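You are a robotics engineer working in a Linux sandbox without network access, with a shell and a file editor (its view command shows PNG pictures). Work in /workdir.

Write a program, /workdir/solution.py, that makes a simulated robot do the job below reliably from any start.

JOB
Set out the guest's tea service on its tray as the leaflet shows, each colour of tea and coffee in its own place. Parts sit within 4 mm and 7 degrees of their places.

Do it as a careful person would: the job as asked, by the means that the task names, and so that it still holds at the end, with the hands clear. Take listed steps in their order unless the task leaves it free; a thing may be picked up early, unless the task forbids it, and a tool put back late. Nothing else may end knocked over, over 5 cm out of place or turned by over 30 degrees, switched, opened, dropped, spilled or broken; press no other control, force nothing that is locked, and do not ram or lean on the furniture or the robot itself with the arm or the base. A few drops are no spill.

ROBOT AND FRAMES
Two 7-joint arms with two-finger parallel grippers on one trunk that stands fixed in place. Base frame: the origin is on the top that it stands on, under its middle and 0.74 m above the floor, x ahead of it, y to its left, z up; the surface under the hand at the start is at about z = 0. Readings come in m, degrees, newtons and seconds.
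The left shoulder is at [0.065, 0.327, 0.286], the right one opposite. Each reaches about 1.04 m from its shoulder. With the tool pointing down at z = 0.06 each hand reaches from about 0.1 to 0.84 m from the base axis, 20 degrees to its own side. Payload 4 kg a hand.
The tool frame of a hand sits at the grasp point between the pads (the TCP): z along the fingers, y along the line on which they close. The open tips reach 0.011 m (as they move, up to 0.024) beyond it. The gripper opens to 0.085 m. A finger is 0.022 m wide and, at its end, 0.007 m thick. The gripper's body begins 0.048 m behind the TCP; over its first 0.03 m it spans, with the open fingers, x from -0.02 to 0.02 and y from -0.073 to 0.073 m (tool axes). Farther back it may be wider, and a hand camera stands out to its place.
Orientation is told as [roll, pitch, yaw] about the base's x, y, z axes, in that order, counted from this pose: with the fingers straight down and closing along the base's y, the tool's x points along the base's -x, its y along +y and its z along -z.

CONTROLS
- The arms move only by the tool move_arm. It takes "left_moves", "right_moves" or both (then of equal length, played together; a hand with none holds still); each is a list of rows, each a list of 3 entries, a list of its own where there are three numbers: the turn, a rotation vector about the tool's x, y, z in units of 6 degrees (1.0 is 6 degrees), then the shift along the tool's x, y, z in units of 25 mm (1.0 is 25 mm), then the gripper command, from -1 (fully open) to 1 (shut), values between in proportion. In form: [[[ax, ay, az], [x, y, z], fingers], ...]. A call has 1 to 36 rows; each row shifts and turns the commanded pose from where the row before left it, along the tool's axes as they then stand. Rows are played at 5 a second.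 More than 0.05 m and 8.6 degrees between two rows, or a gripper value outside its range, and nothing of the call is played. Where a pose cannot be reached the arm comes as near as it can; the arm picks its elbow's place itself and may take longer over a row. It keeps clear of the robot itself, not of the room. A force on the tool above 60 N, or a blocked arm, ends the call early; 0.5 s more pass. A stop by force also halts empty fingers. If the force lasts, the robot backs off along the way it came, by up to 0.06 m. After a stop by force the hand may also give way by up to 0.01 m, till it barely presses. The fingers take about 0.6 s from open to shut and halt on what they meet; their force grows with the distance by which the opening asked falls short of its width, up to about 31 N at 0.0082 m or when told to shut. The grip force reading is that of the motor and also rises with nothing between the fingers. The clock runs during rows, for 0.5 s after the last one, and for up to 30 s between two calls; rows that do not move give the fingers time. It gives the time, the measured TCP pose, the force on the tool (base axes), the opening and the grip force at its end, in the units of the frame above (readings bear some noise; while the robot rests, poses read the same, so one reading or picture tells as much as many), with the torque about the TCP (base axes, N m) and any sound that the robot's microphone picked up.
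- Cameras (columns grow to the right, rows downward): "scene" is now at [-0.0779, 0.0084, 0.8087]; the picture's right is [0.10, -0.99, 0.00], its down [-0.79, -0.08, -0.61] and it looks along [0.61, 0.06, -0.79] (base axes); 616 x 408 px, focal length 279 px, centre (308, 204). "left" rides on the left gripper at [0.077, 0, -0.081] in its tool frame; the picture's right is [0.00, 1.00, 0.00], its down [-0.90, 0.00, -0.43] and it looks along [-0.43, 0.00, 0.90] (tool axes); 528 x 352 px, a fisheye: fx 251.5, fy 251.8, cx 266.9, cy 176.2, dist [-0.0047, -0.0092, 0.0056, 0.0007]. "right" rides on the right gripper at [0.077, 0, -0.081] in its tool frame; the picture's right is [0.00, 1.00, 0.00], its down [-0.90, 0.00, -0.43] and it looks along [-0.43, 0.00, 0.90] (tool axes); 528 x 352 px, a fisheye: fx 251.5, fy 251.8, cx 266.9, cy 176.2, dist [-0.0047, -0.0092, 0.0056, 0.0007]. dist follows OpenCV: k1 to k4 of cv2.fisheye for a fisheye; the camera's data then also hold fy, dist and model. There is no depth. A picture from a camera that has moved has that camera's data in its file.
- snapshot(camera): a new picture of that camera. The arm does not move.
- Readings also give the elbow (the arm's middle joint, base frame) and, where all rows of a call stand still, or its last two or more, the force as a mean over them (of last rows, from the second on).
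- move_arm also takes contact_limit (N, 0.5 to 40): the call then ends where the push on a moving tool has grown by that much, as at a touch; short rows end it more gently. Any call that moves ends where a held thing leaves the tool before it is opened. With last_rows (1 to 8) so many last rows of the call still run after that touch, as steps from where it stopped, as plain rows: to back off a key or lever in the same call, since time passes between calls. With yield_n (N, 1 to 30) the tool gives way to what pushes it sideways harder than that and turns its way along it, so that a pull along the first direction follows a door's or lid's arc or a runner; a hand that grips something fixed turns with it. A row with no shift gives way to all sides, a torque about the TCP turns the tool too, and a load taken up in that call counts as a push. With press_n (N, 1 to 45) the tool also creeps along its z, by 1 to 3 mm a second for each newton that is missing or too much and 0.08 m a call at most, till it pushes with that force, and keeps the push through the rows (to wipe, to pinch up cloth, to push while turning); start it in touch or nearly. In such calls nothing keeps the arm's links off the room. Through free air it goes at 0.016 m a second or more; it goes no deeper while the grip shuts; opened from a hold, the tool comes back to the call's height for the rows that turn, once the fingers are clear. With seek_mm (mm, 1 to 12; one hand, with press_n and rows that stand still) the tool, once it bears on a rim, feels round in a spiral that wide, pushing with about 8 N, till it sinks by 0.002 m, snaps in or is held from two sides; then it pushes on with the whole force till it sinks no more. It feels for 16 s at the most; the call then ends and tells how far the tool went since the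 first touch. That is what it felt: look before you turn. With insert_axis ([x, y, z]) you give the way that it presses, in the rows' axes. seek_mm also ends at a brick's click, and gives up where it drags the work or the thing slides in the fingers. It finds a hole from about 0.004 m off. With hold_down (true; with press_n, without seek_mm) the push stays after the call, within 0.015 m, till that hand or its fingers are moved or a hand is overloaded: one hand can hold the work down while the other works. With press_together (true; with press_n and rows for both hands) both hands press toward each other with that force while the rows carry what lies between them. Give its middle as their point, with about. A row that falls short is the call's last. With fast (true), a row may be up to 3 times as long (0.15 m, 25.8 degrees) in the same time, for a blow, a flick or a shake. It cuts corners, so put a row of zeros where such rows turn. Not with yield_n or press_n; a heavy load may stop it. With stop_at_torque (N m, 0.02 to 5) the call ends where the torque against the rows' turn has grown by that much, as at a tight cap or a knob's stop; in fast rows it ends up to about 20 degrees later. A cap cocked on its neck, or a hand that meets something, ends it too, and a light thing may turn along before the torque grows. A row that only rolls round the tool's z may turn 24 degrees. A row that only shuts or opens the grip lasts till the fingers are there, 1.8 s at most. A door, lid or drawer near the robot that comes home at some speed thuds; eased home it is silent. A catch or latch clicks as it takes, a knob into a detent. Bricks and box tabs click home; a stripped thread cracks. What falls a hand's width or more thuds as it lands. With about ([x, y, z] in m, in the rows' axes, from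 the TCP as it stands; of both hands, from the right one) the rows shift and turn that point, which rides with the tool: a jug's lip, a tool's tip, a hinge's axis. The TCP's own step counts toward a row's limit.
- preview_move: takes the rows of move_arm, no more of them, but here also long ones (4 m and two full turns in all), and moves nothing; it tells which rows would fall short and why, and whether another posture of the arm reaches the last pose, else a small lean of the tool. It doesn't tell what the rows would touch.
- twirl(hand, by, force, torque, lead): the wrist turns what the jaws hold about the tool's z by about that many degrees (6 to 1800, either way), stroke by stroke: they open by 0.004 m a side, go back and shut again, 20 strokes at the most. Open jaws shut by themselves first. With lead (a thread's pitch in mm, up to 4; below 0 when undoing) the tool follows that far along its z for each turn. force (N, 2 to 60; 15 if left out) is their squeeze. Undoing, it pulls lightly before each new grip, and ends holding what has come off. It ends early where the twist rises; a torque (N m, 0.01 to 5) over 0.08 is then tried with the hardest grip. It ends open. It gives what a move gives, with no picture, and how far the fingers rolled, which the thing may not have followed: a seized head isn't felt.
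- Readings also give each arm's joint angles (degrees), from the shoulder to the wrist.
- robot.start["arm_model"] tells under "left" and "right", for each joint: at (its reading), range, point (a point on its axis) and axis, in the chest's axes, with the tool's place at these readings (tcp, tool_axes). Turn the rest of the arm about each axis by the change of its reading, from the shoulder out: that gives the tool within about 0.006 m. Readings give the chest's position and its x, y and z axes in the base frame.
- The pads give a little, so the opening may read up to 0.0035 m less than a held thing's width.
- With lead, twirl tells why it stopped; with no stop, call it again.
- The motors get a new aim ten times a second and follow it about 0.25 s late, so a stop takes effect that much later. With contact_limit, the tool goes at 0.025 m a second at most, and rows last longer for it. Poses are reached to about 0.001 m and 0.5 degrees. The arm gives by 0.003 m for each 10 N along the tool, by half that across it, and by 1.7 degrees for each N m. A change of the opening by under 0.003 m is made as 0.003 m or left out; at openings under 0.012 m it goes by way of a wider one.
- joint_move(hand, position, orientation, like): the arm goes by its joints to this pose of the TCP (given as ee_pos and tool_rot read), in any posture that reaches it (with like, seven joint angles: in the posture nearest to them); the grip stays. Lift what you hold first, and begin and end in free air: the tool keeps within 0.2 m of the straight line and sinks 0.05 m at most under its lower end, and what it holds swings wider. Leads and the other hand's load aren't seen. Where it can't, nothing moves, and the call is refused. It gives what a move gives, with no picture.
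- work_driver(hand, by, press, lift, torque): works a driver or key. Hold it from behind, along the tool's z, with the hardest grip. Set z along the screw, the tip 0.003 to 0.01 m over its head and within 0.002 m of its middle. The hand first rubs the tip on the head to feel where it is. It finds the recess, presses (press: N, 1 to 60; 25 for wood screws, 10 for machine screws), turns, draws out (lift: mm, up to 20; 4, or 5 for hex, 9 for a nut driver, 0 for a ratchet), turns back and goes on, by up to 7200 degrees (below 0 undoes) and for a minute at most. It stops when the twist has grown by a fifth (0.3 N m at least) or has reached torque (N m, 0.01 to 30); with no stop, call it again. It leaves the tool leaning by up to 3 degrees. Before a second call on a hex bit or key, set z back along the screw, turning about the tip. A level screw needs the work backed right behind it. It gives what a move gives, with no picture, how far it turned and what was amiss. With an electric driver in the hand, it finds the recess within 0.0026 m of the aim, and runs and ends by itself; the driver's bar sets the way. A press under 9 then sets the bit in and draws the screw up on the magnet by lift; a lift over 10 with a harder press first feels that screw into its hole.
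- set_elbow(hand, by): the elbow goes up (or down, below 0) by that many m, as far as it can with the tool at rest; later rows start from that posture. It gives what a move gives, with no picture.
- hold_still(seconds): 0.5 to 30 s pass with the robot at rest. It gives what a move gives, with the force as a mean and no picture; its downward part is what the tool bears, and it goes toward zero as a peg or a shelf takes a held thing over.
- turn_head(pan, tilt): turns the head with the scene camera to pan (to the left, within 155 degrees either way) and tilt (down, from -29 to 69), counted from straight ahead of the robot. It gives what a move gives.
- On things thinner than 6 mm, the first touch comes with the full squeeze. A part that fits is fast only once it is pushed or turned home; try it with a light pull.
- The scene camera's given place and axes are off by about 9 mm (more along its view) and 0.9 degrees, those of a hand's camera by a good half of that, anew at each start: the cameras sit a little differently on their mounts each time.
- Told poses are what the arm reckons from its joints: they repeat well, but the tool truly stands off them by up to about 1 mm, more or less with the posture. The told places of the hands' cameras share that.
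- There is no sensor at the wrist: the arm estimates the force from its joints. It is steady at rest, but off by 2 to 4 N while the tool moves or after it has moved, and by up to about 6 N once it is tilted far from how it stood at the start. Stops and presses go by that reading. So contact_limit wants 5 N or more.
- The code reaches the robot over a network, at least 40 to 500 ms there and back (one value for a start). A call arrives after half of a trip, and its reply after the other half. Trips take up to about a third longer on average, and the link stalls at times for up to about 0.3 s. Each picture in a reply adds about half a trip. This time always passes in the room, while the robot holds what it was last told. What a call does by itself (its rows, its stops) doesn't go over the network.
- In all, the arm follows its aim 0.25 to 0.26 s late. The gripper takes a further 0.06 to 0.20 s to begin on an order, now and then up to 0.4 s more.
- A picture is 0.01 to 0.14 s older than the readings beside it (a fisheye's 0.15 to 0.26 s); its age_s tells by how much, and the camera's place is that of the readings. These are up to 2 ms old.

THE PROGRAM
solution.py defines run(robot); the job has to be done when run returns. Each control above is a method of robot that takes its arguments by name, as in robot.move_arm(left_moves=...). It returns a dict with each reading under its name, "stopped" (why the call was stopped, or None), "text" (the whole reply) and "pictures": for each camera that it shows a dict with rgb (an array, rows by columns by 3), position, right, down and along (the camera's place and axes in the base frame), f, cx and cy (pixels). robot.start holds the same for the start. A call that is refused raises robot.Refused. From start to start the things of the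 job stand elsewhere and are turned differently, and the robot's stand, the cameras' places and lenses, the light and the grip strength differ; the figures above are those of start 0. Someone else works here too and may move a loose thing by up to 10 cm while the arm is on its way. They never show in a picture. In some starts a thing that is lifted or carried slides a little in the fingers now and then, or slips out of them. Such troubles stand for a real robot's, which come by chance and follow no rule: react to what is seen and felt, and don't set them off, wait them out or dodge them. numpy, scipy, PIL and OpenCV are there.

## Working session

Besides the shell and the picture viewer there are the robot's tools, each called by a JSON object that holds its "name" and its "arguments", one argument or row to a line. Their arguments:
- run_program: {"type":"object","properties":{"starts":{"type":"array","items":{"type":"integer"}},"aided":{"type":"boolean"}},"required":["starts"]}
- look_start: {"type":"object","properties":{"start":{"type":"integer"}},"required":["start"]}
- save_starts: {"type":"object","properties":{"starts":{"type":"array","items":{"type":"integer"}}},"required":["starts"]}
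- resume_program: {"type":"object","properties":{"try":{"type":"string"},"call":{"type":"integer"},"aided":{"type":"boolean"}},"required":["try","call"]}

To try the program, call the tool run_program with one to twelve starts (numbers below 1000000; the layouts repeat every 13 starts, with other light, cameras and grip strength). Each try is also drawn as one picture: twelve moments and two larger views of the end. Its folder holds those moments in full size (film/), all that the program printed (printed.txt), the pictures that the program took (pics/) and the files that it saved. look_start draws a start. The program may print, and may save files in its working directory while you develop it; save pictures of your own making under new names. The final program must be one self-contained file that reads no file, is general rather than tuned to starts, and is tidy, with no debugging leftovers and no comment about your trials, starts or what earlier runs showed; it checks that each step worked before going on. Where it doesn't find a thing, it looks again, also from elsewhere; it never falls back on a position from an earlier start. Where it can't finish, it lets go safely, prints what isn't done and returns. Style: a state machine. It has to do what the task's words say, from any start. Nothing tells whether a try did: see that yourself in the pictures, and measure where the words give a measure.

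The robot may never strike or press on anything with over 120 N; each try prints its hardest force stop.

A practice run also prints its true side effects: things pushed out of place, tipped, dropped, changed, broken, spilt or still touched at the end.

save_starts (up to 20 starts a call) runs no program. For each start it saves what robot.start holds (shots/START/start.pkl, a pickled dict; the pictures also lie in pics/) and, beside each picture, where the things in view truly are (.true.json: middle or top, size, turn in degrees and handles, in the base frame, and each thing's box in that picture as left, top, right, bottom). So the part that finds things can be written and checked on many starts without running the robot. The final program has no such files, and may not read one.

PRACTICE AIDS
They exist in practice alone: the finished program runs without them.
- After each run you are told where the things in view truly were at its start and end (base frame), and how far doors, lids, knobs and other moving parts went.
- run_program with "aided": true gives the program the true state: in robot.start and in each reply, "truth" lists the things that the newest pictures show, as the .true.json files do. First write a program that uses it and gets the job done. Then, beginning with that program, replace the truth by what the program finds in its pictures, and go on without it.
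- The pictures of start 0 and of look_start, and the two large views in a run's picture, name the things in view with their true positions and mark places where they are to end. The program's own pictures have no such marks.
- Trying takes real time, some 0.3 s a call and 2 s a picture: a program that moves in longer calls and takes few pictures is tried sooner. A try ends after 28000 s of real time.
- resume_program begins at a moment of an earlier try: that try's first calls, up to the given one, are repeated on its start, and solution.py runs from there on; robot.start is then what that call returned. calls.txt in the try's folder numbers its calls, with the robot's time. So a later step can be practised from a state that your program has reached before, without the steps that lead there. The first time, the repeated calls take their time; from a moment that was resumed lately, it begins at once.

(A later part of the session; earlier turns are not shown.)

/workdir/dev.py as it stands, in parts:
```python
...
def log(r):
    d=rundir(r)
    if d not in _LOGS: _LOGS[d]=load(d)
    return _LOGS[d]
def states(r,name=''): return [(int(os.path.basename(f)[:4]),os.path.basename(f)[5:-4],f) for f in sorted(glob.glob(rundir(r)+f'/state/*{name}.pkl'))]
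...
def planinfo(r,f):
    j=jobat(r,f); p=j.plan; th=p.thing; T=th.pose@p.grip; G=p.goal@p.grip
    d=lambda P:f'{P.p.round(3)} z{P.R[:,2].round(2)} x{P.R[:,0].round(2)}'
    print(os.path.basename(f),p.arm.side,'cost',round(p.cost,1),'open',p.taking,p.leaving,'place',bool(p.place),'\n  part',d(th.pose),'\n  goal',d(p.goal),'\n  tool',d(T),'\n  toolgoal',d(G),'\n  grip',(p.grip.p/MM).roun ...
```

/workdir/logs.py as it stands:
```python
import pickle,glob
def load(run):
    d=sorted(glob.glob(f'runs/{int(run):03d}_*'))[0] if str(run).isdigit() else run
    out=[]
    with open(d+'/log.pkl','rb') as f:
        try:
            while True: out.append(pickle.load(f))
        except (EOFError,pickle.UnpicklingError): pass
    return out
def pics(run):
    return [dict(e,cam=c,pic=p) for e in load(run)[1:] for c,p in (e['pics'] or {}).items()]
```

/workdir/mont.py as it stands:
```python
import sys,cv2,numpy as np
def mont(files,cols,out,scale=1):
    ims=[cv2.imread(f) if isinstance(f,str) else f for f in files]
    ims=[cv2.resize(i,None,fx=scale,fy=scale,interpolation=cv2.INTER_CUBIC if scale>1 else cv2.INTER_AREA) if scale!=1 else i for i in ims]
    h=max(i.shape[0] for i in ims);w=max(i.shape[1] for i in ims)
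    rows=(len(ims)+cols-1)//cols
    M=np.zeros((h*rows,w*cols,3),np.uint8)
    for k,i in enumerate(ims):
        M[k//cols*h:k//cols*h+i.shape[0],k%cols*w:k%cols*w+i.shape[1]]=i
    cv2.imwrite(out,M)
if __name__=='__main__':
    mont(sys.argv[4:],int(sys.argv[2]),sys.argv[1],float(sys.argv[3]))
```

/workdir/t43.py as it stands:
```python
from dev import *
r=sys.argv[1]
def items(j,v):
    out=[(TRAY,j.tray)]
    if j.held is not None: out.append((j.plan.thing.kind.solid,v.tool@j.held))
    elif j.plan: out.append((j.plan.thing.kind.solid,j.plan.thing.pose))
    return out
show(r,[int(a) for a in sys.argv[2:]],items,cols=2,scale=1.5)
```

```bash
cd /workdir && python3 - <<'E'
from dev import *
r='025_start52'
for n,s,f in states(r,'approach'):
    if 100<n<160: planinfo(r,f)
print([(e['n'],e['tag']) for e in log(r)[100:186] if e['call']=='snapshot'])
for e in log(r)[100:186]:
    if e['call']=='snapshot':
        for t in e['st'].get('truth') or []:
            if 'mint' in t['name']: print(e['n'],t['centre'],t['yaw'],t.get('tilt'),end=' | ')
E
python3 t43.py 025_start52 134 142 157 166 174 178
```

```text
0121_approach.pkl left cost 6.8 open 51.4 47.4 place False 
  part [0.472 0.445 0.04 ] z[-0.45  0.89  0.04] x[0.89 0.45 0.01] 
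  goal [ 0.338  0.415 -0.   ] z[0. 0. 1.] x[0.87 0.5  0.  ] 
  tool [0.448 0.494 0.052] z[ 0.31 -0.6  -0.73] x[ 0.32 -0.66  0.68] 
  toolgoal [0.343 0.407 0.055] z[-0.35  0.61 -0.71] x[ 0.35 -0.61 -0.71] 
  grip [-0. -9. 55.] [ 0.    0.71 -0.71] [-1.  0. -0.]
0142_approach.pkl left cost 0.2 open 51.4 47.4 place True 
  part [ 0.337  0.416 -0.001] z[-0.01 -0.01  1.  ] x[0.86 0.51 0.01] 
  goal [0.435 0.197 0.008] z[0. 0. 1.] x[ 1. -0. -0.] 
  tool [0.337 0.415 0.057] z[ 0.01  0.01 -1.  ] x[ 0.51 -0.86 -0.01] 
  toolgoal [0.435 0.197 0.067] z[-0. -0. -1.] x[-0. -1.  0.] 
  grip [-0.  0. 59.] [ 0. -0. -1.] [-1.  0.  0.]
0148_approach.pkl left cost 0.3 open 51.4 47.4 place True 
  part [ 0.335  0.417 -0.009] z[ 0.07 -0.03  1.  ] x[ 0.87  0.49 -0.04] 
  goal [0.435 0.197 0.008] z[0. 0. 1.] x[ 1. -0. -0.] 
  tool [0.339 0.415 0.049] z[-0.07  0.03 -1.  ] x[ 0.49 -0.87 -0.06] 
  toolgoal [0.435 0.197 0.067] z[-0. -0. -1.] x[-0. -1.  0.] 
  grip [-0.  0. 59.] [ 0. -0. -1.] [-1.  0. -0.]
[(103, 'aim:breakfast tea'), (110, 'verify:breakfast tea'), (113, 'study'), (115, 'study'), (117, 'study'), (119, 'study'), (121, 'study'), (124, 'approach:mint tea'), (126, 'approach:mint tea'), (130, 'grasp:mint tea'), (134, 'aim:mint tea'), (142, 'verify:mint tea'), (146, 'approach:mint tea'), (148, 'approach:mint tea'), (152, 'approach:mint tea'), (154, 'approach:mint tea'), (158, 'grasp:mint tea'), (162, 'aim:mint tea'), (166, 'aim:mint tea'), (174, 'verify:mint tea'), (177, 'study:mint tea'), (179, 'study:mint tea'), (181, 'study:mint tea'), (183, 'study:mint tea'), (185, 'study:mint tea')]
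103 [0.464, 0.461, 0.034] -153.0 0 | 110 [0.464, 0.461, 0.034] -153.0 0 | 113 [0.464, 0.461, 0.034] -153.0 0 | 115 [0.464, 0.461, 0.034] -153.0 0 | 117 [0.464, 0.461, 0.034] -153.0 0 | 119 [0.464, 0.461, 0.034] -153.0 0 | 121 [0.464, 0.461, 0.034] -153.0 0 | 124 [0.464, 0.461, 0.034] -153.0 0 | 126 [0.464, 0.461, 0.034] -153.0 0 | 130 [0.464, 0.461, 0.034] -153.0 0 | 134 [0.334, 0.421, 0.039] -152.0 84 | 142 [0.335, 0.421, 0.019] -151.0 90 | 146 [0.335, 0.421, 0.019] -151.0 90 | 148 [0.335, 0.421, 0.019] -151.0 90 | 152 [0.335, 0.421, 0.019] -151.0 90 | 154 [0.335, 0.421, 0.019] -151.0 90 | 158 [0.335, 0.421, 0.019] -151.0 90 | 162 [0.435, 0.202, 0.087] 180.0 85 | 166 [0.435, 0.198, 0.088] -180.0 97 | 174 [0.435, 0.2, 0.048] -180.0 110 | 177 [0.435, 0.2, 0.048] -180.0 110 | 179 [0.435, 0.2, 0.048] -180.0 110 | 181 [0.435, 0.2, 0.048] -180.0 110 | 183 [0.435, 0.2, 0.048] -180.0 110 | 185 [0.435, 0.2, 0.048] -180.0 110 | Traceback (most recent call last):
  File "/workdir/t43.py", line 8, in <module>
    show(r,[int(a) for a in sys.argv[2:]],items,cols=2,scale=1.5)
    ~~~~^^^^^^^^^^^^^^^^^^^^^^^^^^^^^^^^^^^^^^^^^^^^^^^^^^^^^^^^^
  File "/workdir/dev.py", line 87, in show
    f=st or [s for s in S if s[0]<n][-1][2]; j=jobat(r,f); v=viewat(r,n,j); I=draw(v,items(j,v),scale); cv2.putText(I,str(n),(5,20),0,.7,(0,0,255),2); ims.append(I)
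                                                             ~~~~~~^^^^^^^
  File "/workdir/dev.py", line 66, in viewat
    e=log(r)[n]; h=e['kw']['camera']; a=[a for a in j.arms if a.side==h][0]
                   ~~~~~~~^^^^^^^^^^
KeyError: 'camera'
```

View /workdir/v/a.png

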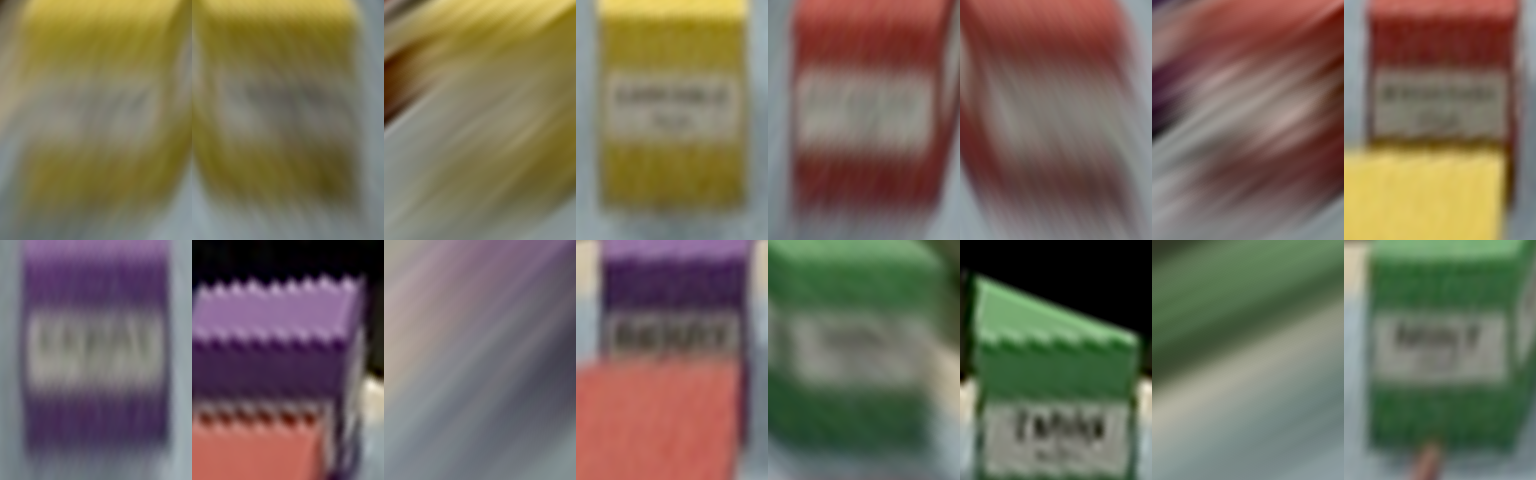

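```bash
cd /workdir && wc -l src/*.py && ls
```

```text
   108 src/a_base.py
   239 src/b_shapes.py
   254 src/c_arm.py
   256 src/d_vision.py
   155 src/e_parts.py
   351 src/f_finding.py
   261 src/g_planning.py
   552 src/h_job.py
  2176 total
build.sh
calls.py
dev.py
dev.sh
devlib.py
devser.py
devwrap.py
dimfit.py
e1.py
e2.py
e3.py
e4.py
e5.py
e5a.py
ed.py
ends.py
fitlib.py
geo.py
kin.py
lean.py
logs.py
lst.py
mont.py
p1.py
p2.py
pics
replay.py
resume.txt
runs
seats.py
shapefit.py
shots
slips.py
solution.py
src
src_v1
src_v2
src_v3
start0
t.py
t10.py
t11.py
t12.py
t13.py
t14.py
t15.py
t16.py
t17.py
t18.py
t19.py
t2.py
t20.py
t21.py
t22.py
t23.py
t24.py
t25.py
t26.py
t27.py
t28.py
t29.py
t3.py
t30.py
t31.py
t32.py
t33.py
t34.py
t35.py
t36.py
t37.py
t38.py
t39.py
t4.py
t40.py
t41.py
t42.py
t43.py
t44.py
t45.py
t46.py
t5.py
t6.py
t7.py
t8.py
t9.py
tr.sh
traycal.pkl
traycal.py
traycal2.py
v
```

```bash
cd /workdir && cat src/a_base.py src/b_shapes.py src/c_arm.py
```

```text
"""Sets out the guest's tea service on its tray, step by step as the leaflet shows."""

import itertools
from collections import Counter
from dataclasses import dataclass, replace
from enum import Enum, auto
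from functools import lru_cache

import cv2
import numpy as np
from scipy import ndimage
from scipy.spatial.transform import Rotation

MM = 0.001
EX, EY, EZ = np.eye(3)
DOWN = np.diag([-1.0, 1.0, -1.0])


class Trouble(Exception):
    """A step did not go as planned."""


# --------------------------------------------------------------------------- geometry

def turn(vector):
    """The rotation matrix of a rotation vector."""
    return cv2.Rodrigues(np.asarray(vector, float))[0]


def turn_of(matrix):
    """The rotation vector of a rotation matrix."""
    return Rotation.from_matrix(matrix).as_rotvec()


def about(axis, degrees):
    return turn(np.asarray(axis, float) * np.radians(degrees))


def unit(v):
    return v / np.maximum(np.linalg.norm(v, axis=-1, keepdims=True), 1e-12)


def wrap(degrees, period=360.0):
    return (degrees + period / 2) % period - period / 2


def heading(v):
    return float(np.degrees(np.arctan2(v[1], v[0])))


def angle_between(a, b):
    return float(np.degrees(np.arccos(np.clip(unit(a) @ unit(b), -1, 1))))


class Pose:
    """A rigid placement: origin p and axes R."""

    def __init__(self, p=(0, 0, 0), R=None):
        self.p = np.array(p, float)
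        self.R = np.eye(3) if R is None else np.array(R, float)

    def __matmul__(self, other):
        return Pose(self.p + self.R @ other.p, self.R @ other.R)

    def __call__(self, points):
        return np.asarray(points) @ self.R.T + self.p

    @property
    def inverse(self):
        return Pose(-self.R.T @ self.p, self.R.T)

    @property
    def yaw(self):
        return heading(self.R[:, 0])

    @property
    def tilt(self):
        return angle_between(self.R[:, 2], EZ)

    def shifted(self, by):
        return Pose(self.p + by, self.R)

    def apart(self, other, points):
        """How far the points move, at the most, from this pose to the other."""
        return float(np.linalg.norm(self(points) - other(points), axis=1).max())

    def at_height(self, z):
        return Pose([self.p[0], self.p[1], z], self.R)

    def turned(self, vector, pivot):
        R = turn(vector)
        return Pose(pivot + R @ (self.p - pivot), R @ self.R)


def level(x, y, z, yaw=0.0):
    return Pose([x, y, z], about(EZ, yaw))


def pointing(yaw, pitch=0.0):
    """Tool axes: fingers down, turned by yaw; a positive pitch swings the tips toward the camera's side."""
    return about(EZ, yaw) @ about(EY, pitch) @ DOWN


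def lean_and_twist(R):
    """Splits tool axes into a lean from the vertical (a rotation vector) and the yaw before it."""
    lean = unit(np.cross(-EZ, R[:, 2])) * np.radians(angle_between(-EZ, R[:, 2]))
    return lean, heading((turn(-lean) @ R @ DOWN)[:, 0])


# --------------------------------------------------------------------------- shapes (given in mm)

def strokes(corners, spacing):
    """Points and tangents along the lines between pairs of corners."""
    points, tangents = [], []
    for a, b in corners:
        a, b = np.array(a, float) * MM, np.array(b, float) * MM
        count = max(1, int(np.linalg.norm(b - a) / spacing + 0.37))
        points.append(a + (b - a) * ((np.arange(count) + 0.5) / count)[:, None])
        tangents.append(np.tile(unit(b - a), (count, 1)))
    return np.vstack(points), np.vstack(tangents)


def circle(radius, z, spacing, centre=(0, 0)):
    """Points and tangents around a level circle."""
    count = max(8, int(2 * np.pi * radius * MM / spacing))
    angles = np.arange(count) * 2 * np.pi / count
    out = np.c_[np.cos(angles), np.sin(angles), np.zeros(count)]
    return (out * radius + [*centre, z]) * MM, np.cross(EZ, out)


class Block:
    """A box between two corners."""

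    def __init__(self, low, high):
        self.middle = (np.array(low) + high) / 2 * MM
        self.half = (np.array(high) - low) / 2 * MM
        corners = list(itertools.product(*zip(low, high)))
        self.lines = strokes([(corners[i], corners[i | bit]) for i in range(8) for bit in (1, 2, 4) if not i & bit],
                             5 * MM)
        self.skin = self.lines[0]

    def distance(self, points):
        d = np.abs(points - self.middle) - self.half
        return np.linalg.norm(np.maximum(d, 0), axis=-1) + np.minimum(d.max(axis=-1), 0)

    def edges(self, eye):
        return self.lines


class Lathe:
    """A solid of revolution: a profile of (radius, height) from axis to axis.

    Its rings show as edges; its walls, and the bend between two of them, show only in outline."""

    def __init__(self, profile, rings, walls, bend=None):
        profile = np.array(profile, float)
        self.start, self.step = profile[:-1] * MM, np.diff(profile, axis=0) * MM
        rings = [circle(*(profile[r] if isinstance(r, int) else r), 4.5 * MM) for r in rings]
        self.rings = [np.vstack(part) for part in zip(*rings)]
        self.skin = np.vstack([circle(r, z, 6 * MM)[0] for r, z in profile if r])
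        self.walls = strokes([(profile[i], profile[i + 1]) for i in walls], 4 * MM) if walls else None
        self.bend = bend and (*circle(*profile[bend], 4.5 * MM), self.step[bend - 1:bend + 1])

    def distance(self, points):
        r, z = np.hypot(points[..., 0], points[..., 1])[..., None], points[..., 2:]
        a, b = r - self.start[:, 0], z - self.start[:, 1]
        dr, dz = self.step.T
        s = np.clip((a * dr + b * dz) / (dr * dr + dz * dz), 0, 1)
        size = np.sqrt(((a - s * dr) ** 2 + (b - s * dz) ** 2).min(axis=-1))
        crossings = ((b >= 0) != (b >= dz)) & ((b * dr - a * dz) * dz > 0)
        return np.where(crossings.sum(axis=-1) % 2, -size, size)

    def edges(self, eye):
        if self.walls is None:
            return self.rings
        (r, z), (dr, dz) = self.walls[0].T, self.walls[1].T
        cosine = (r + dr / dz * (eye[2] - z)) / max(np.hypot(eye[0], eye[1]), 1e-6)
        points, tangents = [self.rings[0]], [self.rings[1]]
        for side in (-1, 1):
            angle = np.arctan2(eye[1], eye[0]) + side * np.arccos(np.clip(cosine, -1, 1))
            c, s, real = np.cos(angle), np.sin(angle), np.abs(cosine) < 0.95
            points.append(np.c_[r * c, r * s, z][real])
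            tangents.append(np.c_[dr * c, dr * s, dz][real])
        if self.bend:
            ring, along, slopes = self.bend
            below, above = (((eye - ring) * (dz * np.cross(along, EZ) - dr * EZ)).sum(axis=1) for dr, dz in slopes)
            points.append(ring[below * above < 0])
            tangents.append(along[below * above < 0])
        return np.vstack(points), np.vstack(tangents)


class Tube:
    """A bent rod."""

    def __init__(self, path, radius):
        self.points, self.tangents = strokes(zip(path[:-1], path[1:]), 2.5 * MM)
        self.radius = radius * MM
        self.skin = np.vstack([self.edges(eye)[0] for eye in (EX, EY)])

    def distance(self, points):
        return np.linalg.norm(points[..., None, :] - self.points, axis=-1).min(axis=-1) - self.radius

    def edges(self, eye):
        side = unit(np.cross(self.tangents, eye - self.points)) * self.radius
        return np.vstack([self.points + side, self.points - side]), np.vstack([self.tangents] * 2)


class Slabs:
    """A convex outline in (y, z), counterclockwise, drawn out between two values of x and mirrored across y = 0."""

    def __init__(self, span, outline, spacing):
        self.span, outline = np.array(span) * MM, np.array(outline, float)
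        self.normals = unit(np.roll(outline, -1, axis=0) - outline)[:, ::-1] * [1, -1]
        self.offsets = (self.normals * outline).sum(axis=1) * MM
        self.corners = np.array([[(x, side * y, z) for x in span for y, z in outline] for side in (-1, 1)]) * MM
        n = len(outline)
        pairs = [(i, i + n) for i in range(n)] + [(k + i, k + (i + 1) % n) for k in (0, n) for i in range(n)]
        lines = [(half[i] / MM, half[j] / MM) for half in self.corners for i, j in pairs]
        self.skin = np.vstack([strokes(lines, spacing * MM)[0], *self.corners])

    def distance(self, points):
        flat = (np.c_[np.abs(points[:, 1]), points[:, 2]] @ self.normals.T - self.offsets).max(axis=1)
        along = np.maximum(self.span[0] - points[:, 0], points[:, 0] - self.span[1])
        return np.where((flat > 0) & (along > 0), np.hypot(flat, along), np.maximum(flat, along))


class Solid:
    """A union of pieces in one frame; its colour is judged at the points of its core."""

    two_toned = False

    def __init__(self, *pieces, core=None):
        self.pieces = pieces
        self.skin = np.vstack([piece.skin for piece in pieces])
        self.middle = (self.skin.min(axis=0) + self.skin.max(axis=0)) / 2
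        self.reach = np.linalg.norm(self.skin - self.middle, axis=1).max()
        spread = self.skin[np.linspace(0, len(self.skin) - 1, 40).astype(int)] - self.middle
        self.core = self.middle + spread * np.resize([0.25, 0.5, 0.75], 40)[:, None] if core is None else core

    def distance(self, points):
        return np.min([piece.distance(points) for piece in self.pieces], axis=0)

    def edges(self, eye):
        return [np.vstack(part) for part in zip(*(piece.edges(eye) for piece in self.pieces))]

    def hides(self, points, eye, slack=0.5 * MM):
        """Which of the points lie behind the solid, seen from eye."""
        ray = unit(eye - points)
        along = ((self.middle - points) * ray).sum(axis=1)
        miss = np.linalg.norm(points + along[:, None] * ray - self.middle, axis=1)
        hidden = np.zeros(len(points), bool)
        live = np.flatnonzero(miss < self.reach)
        depth = np.maximum(along - self.reach, 1.2 * MM)
        for _ in range(14):
            if not live.size:
                break
            gap = self.distance(points[live] + depth[live, None] * ray[live])
            hidden[live] = gap < -slack
            depth[live] += np.maximum(gap + 1.2 * MM, 0.3 * depth[live].clip(max=8 * MM))
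            live = live[(gap >= -slack) & (depth[live] < along[live] + self.reach)]
        return hidden

    def outline(self, eye):
        """Points and tangents of the edges that can be seen from eye."""
        points, tangents = self.edges(eye)
        seen = ~self.hides(points, eye)
        return points[seen], tangents[seen]


# The tray's frame: origin under its middle, x toward the guest (the saucers' side), y toward the tea box's side.
FLOOR, FRONT_DECK, REAR_DECK, BOX_TOP = 9.0, 15.0, 27.0, 34.0
BOX = (-71.0, 108.0)
CARD_SLOT = (-80.0, 10.0)
SAUCER_POCKETS = [(66.0, -108.0), (66.0, 2.0)]
BOTTLE_POCKETS = [(-75.0, -128.0), (-75.0, -62.0)]
CAPSULE_ROWS = {"milk pot": 4.0, "teal capsule": 52.0, "gold capsule": 100.0}
CAPSULE_COLUMNS = (86.0, 139.0)


class Tray(Solid):
    """The tray. Its outline runs so that, seen from above, the darker side of each edge is on the right."""

    two_toned = True

    def __init__(self):
        x, y = BOX
        walls = [Block((x + a, y + b, 0), (x + c, y + d, BOX_TOP)) for a, b, c, d in
                 [(-52, -52, -45, 52), (45, -52, 52, 52), (-52, -52, 52, -45), (-52, 45, 52, 52)]]
        super().__init__(Block((-130, -170, 0), (130, 170, FLOOR)), Block((-19, -170, 0), (130, 170, FRONT_DECK)),
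                         Block((-130, -170, 0), (-19, 51, REAR_DECK)), *walls)
        self.walls = Solid(*walls)
        pockets = [(centre, 29.0, FRONT_DECK) for centre in SAUCER_POCKETS]
        pockets += [(centre, 25.9, REAR_DECK) for centre in BOTTLE_POCKETS]
        pockets += [((row, column), 16.2 if name == "milk pot" else 19.2, FRONT_DECK)
                    for name, row in CAPSULE_ROWS.items() for column in CAPSULE_COLUMNS]
        self.rims = [np.vstack(part) for part in zip(*(circle(r, z, 5 * MM, centre) for centre, r, z in pockets))]
        u, v = CARD_SLOT
        self.slot = strokes([((u + 2.6 * s, v + 28 * s, REAR_DECK), (u + 2.6 * s, v - 28 * s, REAR_DECK)) for s in (-1, 1)]
                            + [((u - s, v + 31 * s, REAR_DECK), (u + s, v + 31 * s, REAR_DECK)) for s in (-1, 1)], 4 * MM)
        self.borders = strokes([((130, 165, FRONT_DECK), (130, -165, FRONT_DECK)),
                                ((125, -170, FRONT_DECK), (-12, -170, FRONT_DECK)),
                                ((-25, -170, REAR_DECK), (-125, -170, REAR_DECK)),
                                ((-130, -165, REAR_DECK), (-130, 45, REAR_DECK)),
                                ((-12, 170, FRONT_DECK), (125, 170, FRONT_DECK))], 10 * MM)
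        corners = [np.array([x + a, y + b, BOX_TOP]) for a, b in ((45, 45), (45, -45), (-45, -45), (-45, 45))]
        self.lips = strokes([(a + (b - a) * s, a + (b - a) * (s + 0.36))
                             for a, b in zip(corners, corners[1:] + corners[:1]) for s in (0.08, 0.56)], 4 * MM)

    def outline(self, eye):
        def facing(edge):
            return (unit(eye - edge[0]) * np.cross(edge[1], EZ)).sum(axis=1)

        floors = (np.c_[self.rims[0][:, :2], np.full(len(self.rims[0]), FLOOR * MM)], self.rims[1])
        chosen = [(self.rims, facing(self.rims) > 0.05), (floors, facing(self.rims) < -0.15),
                  (self.slot, slice(None)), (self.borders, facing(self.borders) > 0.03),
                  (self.lips, facing(self.lips) > 0.12)]
        points, tangents = (np.vstack([edge[k][keep] for edge, keep in chosen]) for k in (0, 1))
        seen = points[:, 2] > (BOX_TOP - 1) * MM
        seen[~seen] = ~self.walls.hides(points[~seen], eye, slack=0.0)
        return points[seen], tangents[seen]


TRAY = Tray()

LOWER_DIVIDER = Solid(Block((-48.5, -1.5, 0), (48.5, 1.5, 32)))
UPPER_DIVIDER = Solid(Block((-48.5, -1.5, 0), (48.5, 1.5, 40)))
CARD = Solid(Block((-30, -2, 0), (30, 2, 85)))
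CARTON = Solid(Block((-19, -19, 0), (19, 19, 50)))
CAPSULE = Solid(Lathe([(0, 0), (18.1, 0), (18.1, 1), (14.9, 1), (13.4, 22.8), (5.8, 28.5), (0, 28.5)],
                      rings=[2, 4, 5], walls=[3, 4]))
MILK_POT = Solid(Lathe([(0, 0), (13.6, 0), (16.3, 25), (18.4, 25), (18.4, 26), (0, 26)],
                       rings=[1, 4, (16.3, 26), (13.8, 26)], walls=[1]))
BOTTLE = Solid(Lathe([(0, 0), (25.2, 0), (25.2, 85), (12.1, 113), (12.1, 119), (14.5, 119), (14.5, 132), (0, 132)],
                     rings=[1, 5, 6, (25.2, 32.5), (25.2, 73)], walls=[1, 2, 5]))
SAUCER = Solid(Lathe([(0, 0), (28, 0), (28, 8.3), (52.2, 17), (52.2, 20), (19.9, 12), (19.9, 9), (0, 9)],
                     rings=[4, 5], walls=[]))
CUP_BODY = Solid(Lathe([(0, 0), (17.6, 0), (26.3, 15), (29.2, 56), (26.1, 56), (23.3, 16), (15, 4), (0, 4)],
                       rings=[1, 3, 4], walls=[1, 2], bend=2))
HANDLE = Solid(Tube([(27, 0, 47), (37, 0, 47), (42, 0, 41), (42, 0, 27), (37, 0, 21), (25, 0, 21)], 3))
CUP = Solid(*CUP_BODY.pieces, *HANDLE.pieces)
CASE = Solid(Block((-120, -85, 0), (120, 85, 60)))
BOOKLET = Solid(Block((-26, -8, 0), (26, 8, 81)), core=strokes([((-22, 0, 81), (22, 0, 81))], 3 * MM)[0])
BEAKER = Solid(Lathe([(0, 0), (26, 0), (25.5, 77), (0, 77)], rings=[1, 2], walls=[1]), core=circle(14, 77, 6 * MM)[0])
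HOLDER = Solid(Block((-22, -7, 0), (22, 7, 10)))
LEAFLET = Solid(Block((-297, -216, -1), (0, 216, 0)))
LEAFLET_STAND = Solid(Block((-305, -224, -15), (5, 224, 5)))
MAT = 9 * MM

# --------------------------------------------------------------------------- the arms

FULL_OPEN = 0.0852
STILL = [0.0, 0.0, 0.0]
TOUCH = 6.0
WRIST = 0.31
CAMERA = np.array([0.077, 0.0, -0.081])
GAZE = np.array([-0.43, 0.0, 0.903])

# Edges of the fully open pads in the tool's frame; the hand camera has the darker side of each on its right.
PAD_LINES = np.array([((7.8, 46.1, 6.5), (10.7, 44.1, -25.7)), ((10.6, 49.4, -24.4), (8.6, 51.0, -1.6)),
                      ((11.0, 44.8, -28.6), (11.0, 48.2, -28.3)), ((-10.3, 42.2, -18.3), (-7.7, 41.2, 4.4))])
PAD_EDGES = strokes([*PAD_LINES, *PAD_LINES[:, ::-1] * [1, -1, 1]], 1.5 * MM)


def tip_reach(opening):
    """How far the finger tips reach beyond the TCP at an opening, both in mm."""
    return float(np.interp(opening, [12, 25, 40, 60, 85.2], [24.5, 24.0, 22.4, 18.8, 11.1]))


@lru_cache(maxsize=None)
def hand(opening, closing_to=None):
    """The hand in the tool's frame at an opening (mm); with closing_to, the tips reach as far as they then will."""
    tip, half = tip_reach(closing_to or opening), opening / 2
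    elbow = 64 + 0.22 * half
    return Solid(
        Slabs((-11, 11), [(half, tip), (half, tip - 6), (half + 7, tip - 6), (half + 7, tip)], 4),
        Slabs((-11, 11), [(half, tip - 6), (half, tip - 38), (half + 13.5, tip - 38), (half + 13.5, tip - 6)], 5),
        Slabs((-19, 19), [(half, tip - 38), (5, -88), (elbow, -88), (elbow, tip - 92), (half + 27, tip - 45),
                          (half + 13.5, tip - 38)], 9),
        Slabs((-20, 20), [(0, -47), (0, -80), (42, -80), (22, -47)], 12),
        Slabs((-57, 45), [(0, -77), (0, -300), (45, -300), (45, -77)], 20),
        Slabs((45, 102), [(0, -74), (0, -135), (25, -135), (25, -74)], 14))


class Chain:
    """The kinematics of one arm."""

    def __init__(self, model, chest):
        self.zero = np.radians(model["at"])
        self.limits = np.array(model["range"], float)
        self.points = np.array(model["point"]) + chest
        self.axes = unit(np.array(model["axis"], float))
        axes = Rotation.from_matrix(np.array(model["tool_axes"]).T).as_matrix()
        self.tool = Pose(np.array(model["tcp"]) + chest, axes)
        self.shoulder = np.array([*self.points[0][:2], self.points[1][2]])
        self.sense = float(np.sign(self.axes[0][2]))

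    def forward(self, q):
        """The tool's pose, and the points and axes of the joints, at joint angles q (radians)."""
        R, t, points, axes = np.eye(3), np.zeros(3), [], []
        for point, axis, angle in zip(self.points, self.axes, q - self.zero):
            points.append(R @ point + t)
            axes.append(R @ axis)
            step = turn(axis * angle)
            t = t + R @ (point - step @ point)
            R = R @ step
        return Pose(t, R) @ self.tool, np.array(points), np.array(axes)

    def posture(self, pose, margin=4.0):
        """Joint angles (degrees) with the elbow up that put the tool at pose, or None."""
        wrist = pose.p - WRIST * pose.R[:, 2] - self.shoulder
        if not 0.29 < np.linalg.norm(wrist) < 0.728:
            return None
        q = np.radians([0.0, 35.0, 0.0, 75.0, 0.0, 70.0, 0.0])
        q[0] = self.sense * np.radians(wrap(heading(wrist) - heading(self.forward(q)[0].p - self.shoulder)))
        tool, _, axes = self.forward(q)
        q[6] = np.radians(wrap(heading(pose.R[:, 1]) - heading(tool.R[:, 1]))) * np.sign(axes[6][2])
        free = [0, 1, 3, 4, 5, 6]
        for _ in range(30):
            tool, points, axes = self.forward(q)
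            error = np.r_[pose.p - tool.p, 0.3 * cv2.Rodrigues(pose.R @ tool.R.T)[0].ravel()]
            if np.linalg.norm(error) < 0.5 * MM:
                q = wrap(np.degrees(q))
                room = np.minimum(q - self.limits[:, 0], self.limits[:, 1] - q)
                return q if room.min() > margin and room[6] > 3 * margin and q[3] > 14 else None
            J = np.r_[np.cross(axes, tool.p - points).T, 0.3 * axes.T][:, free]
            step = np.linalg.solve(J.T @ J + 1e-5 * np.eye(6), J.T @ error)
            q[free] += step * min(1.0, 0.5 / np.abs(step).max())
        return None


class Rig:
    """The robot and its latest readings."""

    def __init__(self, robot):
        self.robot = robot
        self.readings = dict(robot.start)

    def call(self, control, **arguments):
        try:
            reply = getattr(self.robot, control)(**arguments)
        except self.robot.Refused as refusal:
            raise Trouble(f"{control} was refused: {refusal}") from None
        self.readings.update(reply)
        return reply


class Arm:
    """One arm with its gripper and its hand camera.

    aimed and asked are the pose and the opening last commanded; mount is the camera's pose in the tool's frame."""

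    def __init__(self, rig, side):
        self.rig, self.side = rig, side
        self.chain = Chain(rig.readings["arm_model"][side], np.array(rig.readings["chest position"]))
        self.aimed, self.asked = self.pose, FULL_OPEN
        self.mount, self.cast, self.calibrated = None, np.zeros(2), False
        self.home = Pose([0.36, np.copysign(0.55, self.chain.shoulder[1]), 0.38],
                         pointing(180 + np.copysign(35, self.chain.shoulder[1])))

    def reading(self, name):
        return self.rig.readings[f"{self.side}_{name}"]

    @property
    def pose(self):
        return Pose(self.reading("ee_pos"),
                    Rotation.from_euler("xyz", self.reading("tool_rot"), degrees=True).as_matrix() @ DOWN)

    @property
    def joints(self):
        return np.array(self.reading("joint angles"))

    @property
    def opening(self):
        return self.reading("opening")

    @property
    def grip(self):
        return float(np.clip(1 - 2 * self.asked / FULL_OPEN, -1, 1))

    @property
    def holding(self):
        return self.opening - self.asked > 1 * MM

    def play(self, poses, rest=0, **options):
        """Runs the tool through poses, one to a row, then rests; tells why it was stopped, if it was."""
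        poses = list(poses)
        while True:
            batch, poses = poses[:33], poses[33:]
            rows, last = [], self.aimed
            for pose in batch:
                step = last.inverse @ pose
                rows.append([(np.degrees(turn_of(step.R)) / 6).tolist(), (step.p / 0.025).tolist(), self.grip])
                last = pose
            if not poses:
                rows += [[STILL, STILL, self.grip]] * rest
            reply = self.rig.call("move_arm", **{f"{self.side}_moves": rows}, **options)
            stopped = reply["stopped"] or ("out of reach" if "out of reach" in reply["text"] else None)
            self.aimed = self.pose if stopped else last
            if stopped or not poses:
                return stopped

    def line(self, start, end, joints, pace):
        """Poses along a straight line, turning the way round that keeps the wrist off its stop."""
        (lean0, twist0), (lean1, twist1) = lean_and_twist(start.R), lean_and_twist(end.R)
        spin = wrap(twist1 - twist0)
        if abs(spin) > 3 or np.linalg.norm(end.p - start.p) > 0.05:
            goal = self.chain.posture(end, margin=0)
            if goal is not None:
                swing = heading(end.p - self.chain.shoulder) - heading(start.p - self.chain.shoulder)
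                excess = wrap(swing) + self.chain.sense * (goal[6] - joints[6]) - spin
                spin += np.copysign(360, excess) * (abs(excess) > 270)
                joints = goal
        count = max(np.linalg.norm(end.p - start.p) / pace,
                    (abs(spin) + np.degrees(np.linalg.norm(lean1 - lean0))) / 8)
        steps = np.ones(1) if count <= 1 else np.r_[0.5, np.ones(int(np.ceil(count - 1))), 0.5]
        return [Pose(start.p + s * (end.p - start.p), turn(lean0 + s * (lean1 - lean0)) @ pointing(twist0 + s * spin))
                for s in np.cumsum(steps) / steps.sum()], joints

    def off(self, goal):
        """How far the finger tips stand from where they would at goal."""
        return self.pose.apart(goal, [(0, -0.04, 0.02), (0, 0.04, 0.02)])

    def go(self, *goals, pace=0.03, rest=1):
        """Moves through free air on straight lines, and checks that the tool has arrived."""
        poses, last, joints = [], self.aimed, self.joints
        for goal in goals:
            part, joints = self.line(last, goal, joints, pace)
            poses += part
            last = goal
        stopped = self.play(poses, rest)
        if not stopped and self.off(last) > 3 * MM:
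            self.aimed = self.pose
            stopped = self.play(self.line(self.aimed, last, joints, pace)[0], rest)
        if stopped or self.off(last) > 6 * MM:
            self.aimed = self.pose
            raise Trouble(f"the {self.side} hand fell short: {stopped or 'it is held back'}")

    def feel(self, point, pace, force=TOUCH):
        """Shifts the tool toward the point until it touches something; tells how far short of the point it is."""
        start = self.aimed
        way, length = unit(point - start.p), np.linalg.norm(point - start.p)
        steps = np.linspace(0, length, min(int(length / pace) + 2, 34))[1:]
        if self.play([start.shifted(way * step) for step in steps], rest=1, contact_limit=force):
            self.aimed = start.shifted(way * (way @ (self.pose.p - start.p)))
        return float(way @ (point - self.pose.p))

    def raised(self, pose, height):
        """The pose lifted to at least that height, and drawn in as far as the reach then asks."""
        pose = pose.at_height(max(pose.p[2], height))
        wrist = pose.p - WRIST * pose.R[:, 2] - self.chain.shoulder
        beyond = np.hypot(*wrist[:2]) - np.sqrt(max(0.722 ** 2 - wrist[2] ** 2, 0.01))
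        return pose.shifted(-unit(wrist * [1, 1, 0]) * max(beyond, 0))

    def sweep(self, goal):
        """The tool's poses on a swing to goal."""
        posture = self.chain.posture(goal, margin=0)
        if posture is None:
            return []
        return [self.chain.forward(q)[0] for q in np.radians(np.linspace(self.joints, posture, 24))]

    def swing(self, goal, splits=2):
        """Goes to goal by the joints, which also brings the elbow back up; a swing that is refused goes in halves."""
        posture = self.chain.posture(goal, margin=0)
        if posture is None:
            raise Trouble(f"the {self.side} hand does not reach that far")
        angles = Rotation.from_matrix(goal.R @ DOWN).as_euler("xyz", degrees=True)
        try:
            self.rig.call("joint_move", hand=self.side, position=goal.p.tolist(), orientation=angles.tolist(),
                          like=posture.tolist())
        except Trouble:
            if not splits:
                raise
            for stage in (self.sweep(goal)[12], goal):
                self.swing(stage, splits - 1)
        self.aimed = goal
        if self.off(goal) > 4 * MM:
            self.aimed = self.pose
            raise Trouble(f"the {self.side} arm was stopped on its swing")

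    def lift_elbow(self):
        self.rig.call("set_elbow", hand=self.side, by=0.2)

    def open_to(self, width, rest=2):
        self.asked = float(np.clip(width, 0, FULL_OPEN))
        return self.play([], rest)

    def close_on(self, width, squeeze):
        """Closes the jaws by squeeze beyond the width that they meet; tells whether that is about the given one."""
        met = width
        for _ in range(3):
            self.open_to(met - squeeze, rest=3)
            if self.opening - self.asked > 0.6 * min(squeeze, 4 * MM):
                break
            met = self.opening - 1 * MM
        return self.holding and abs(self.opening - width) < 1.5 * MM + 0.15 * width

    def look(self):
        picture = self.rig.call("snapshot", camera=self.side)["pictures"][self.side]
        self.mount = self.mount or self.pose.inverse @ told_camera(picture)
        return View(picture, self)
```

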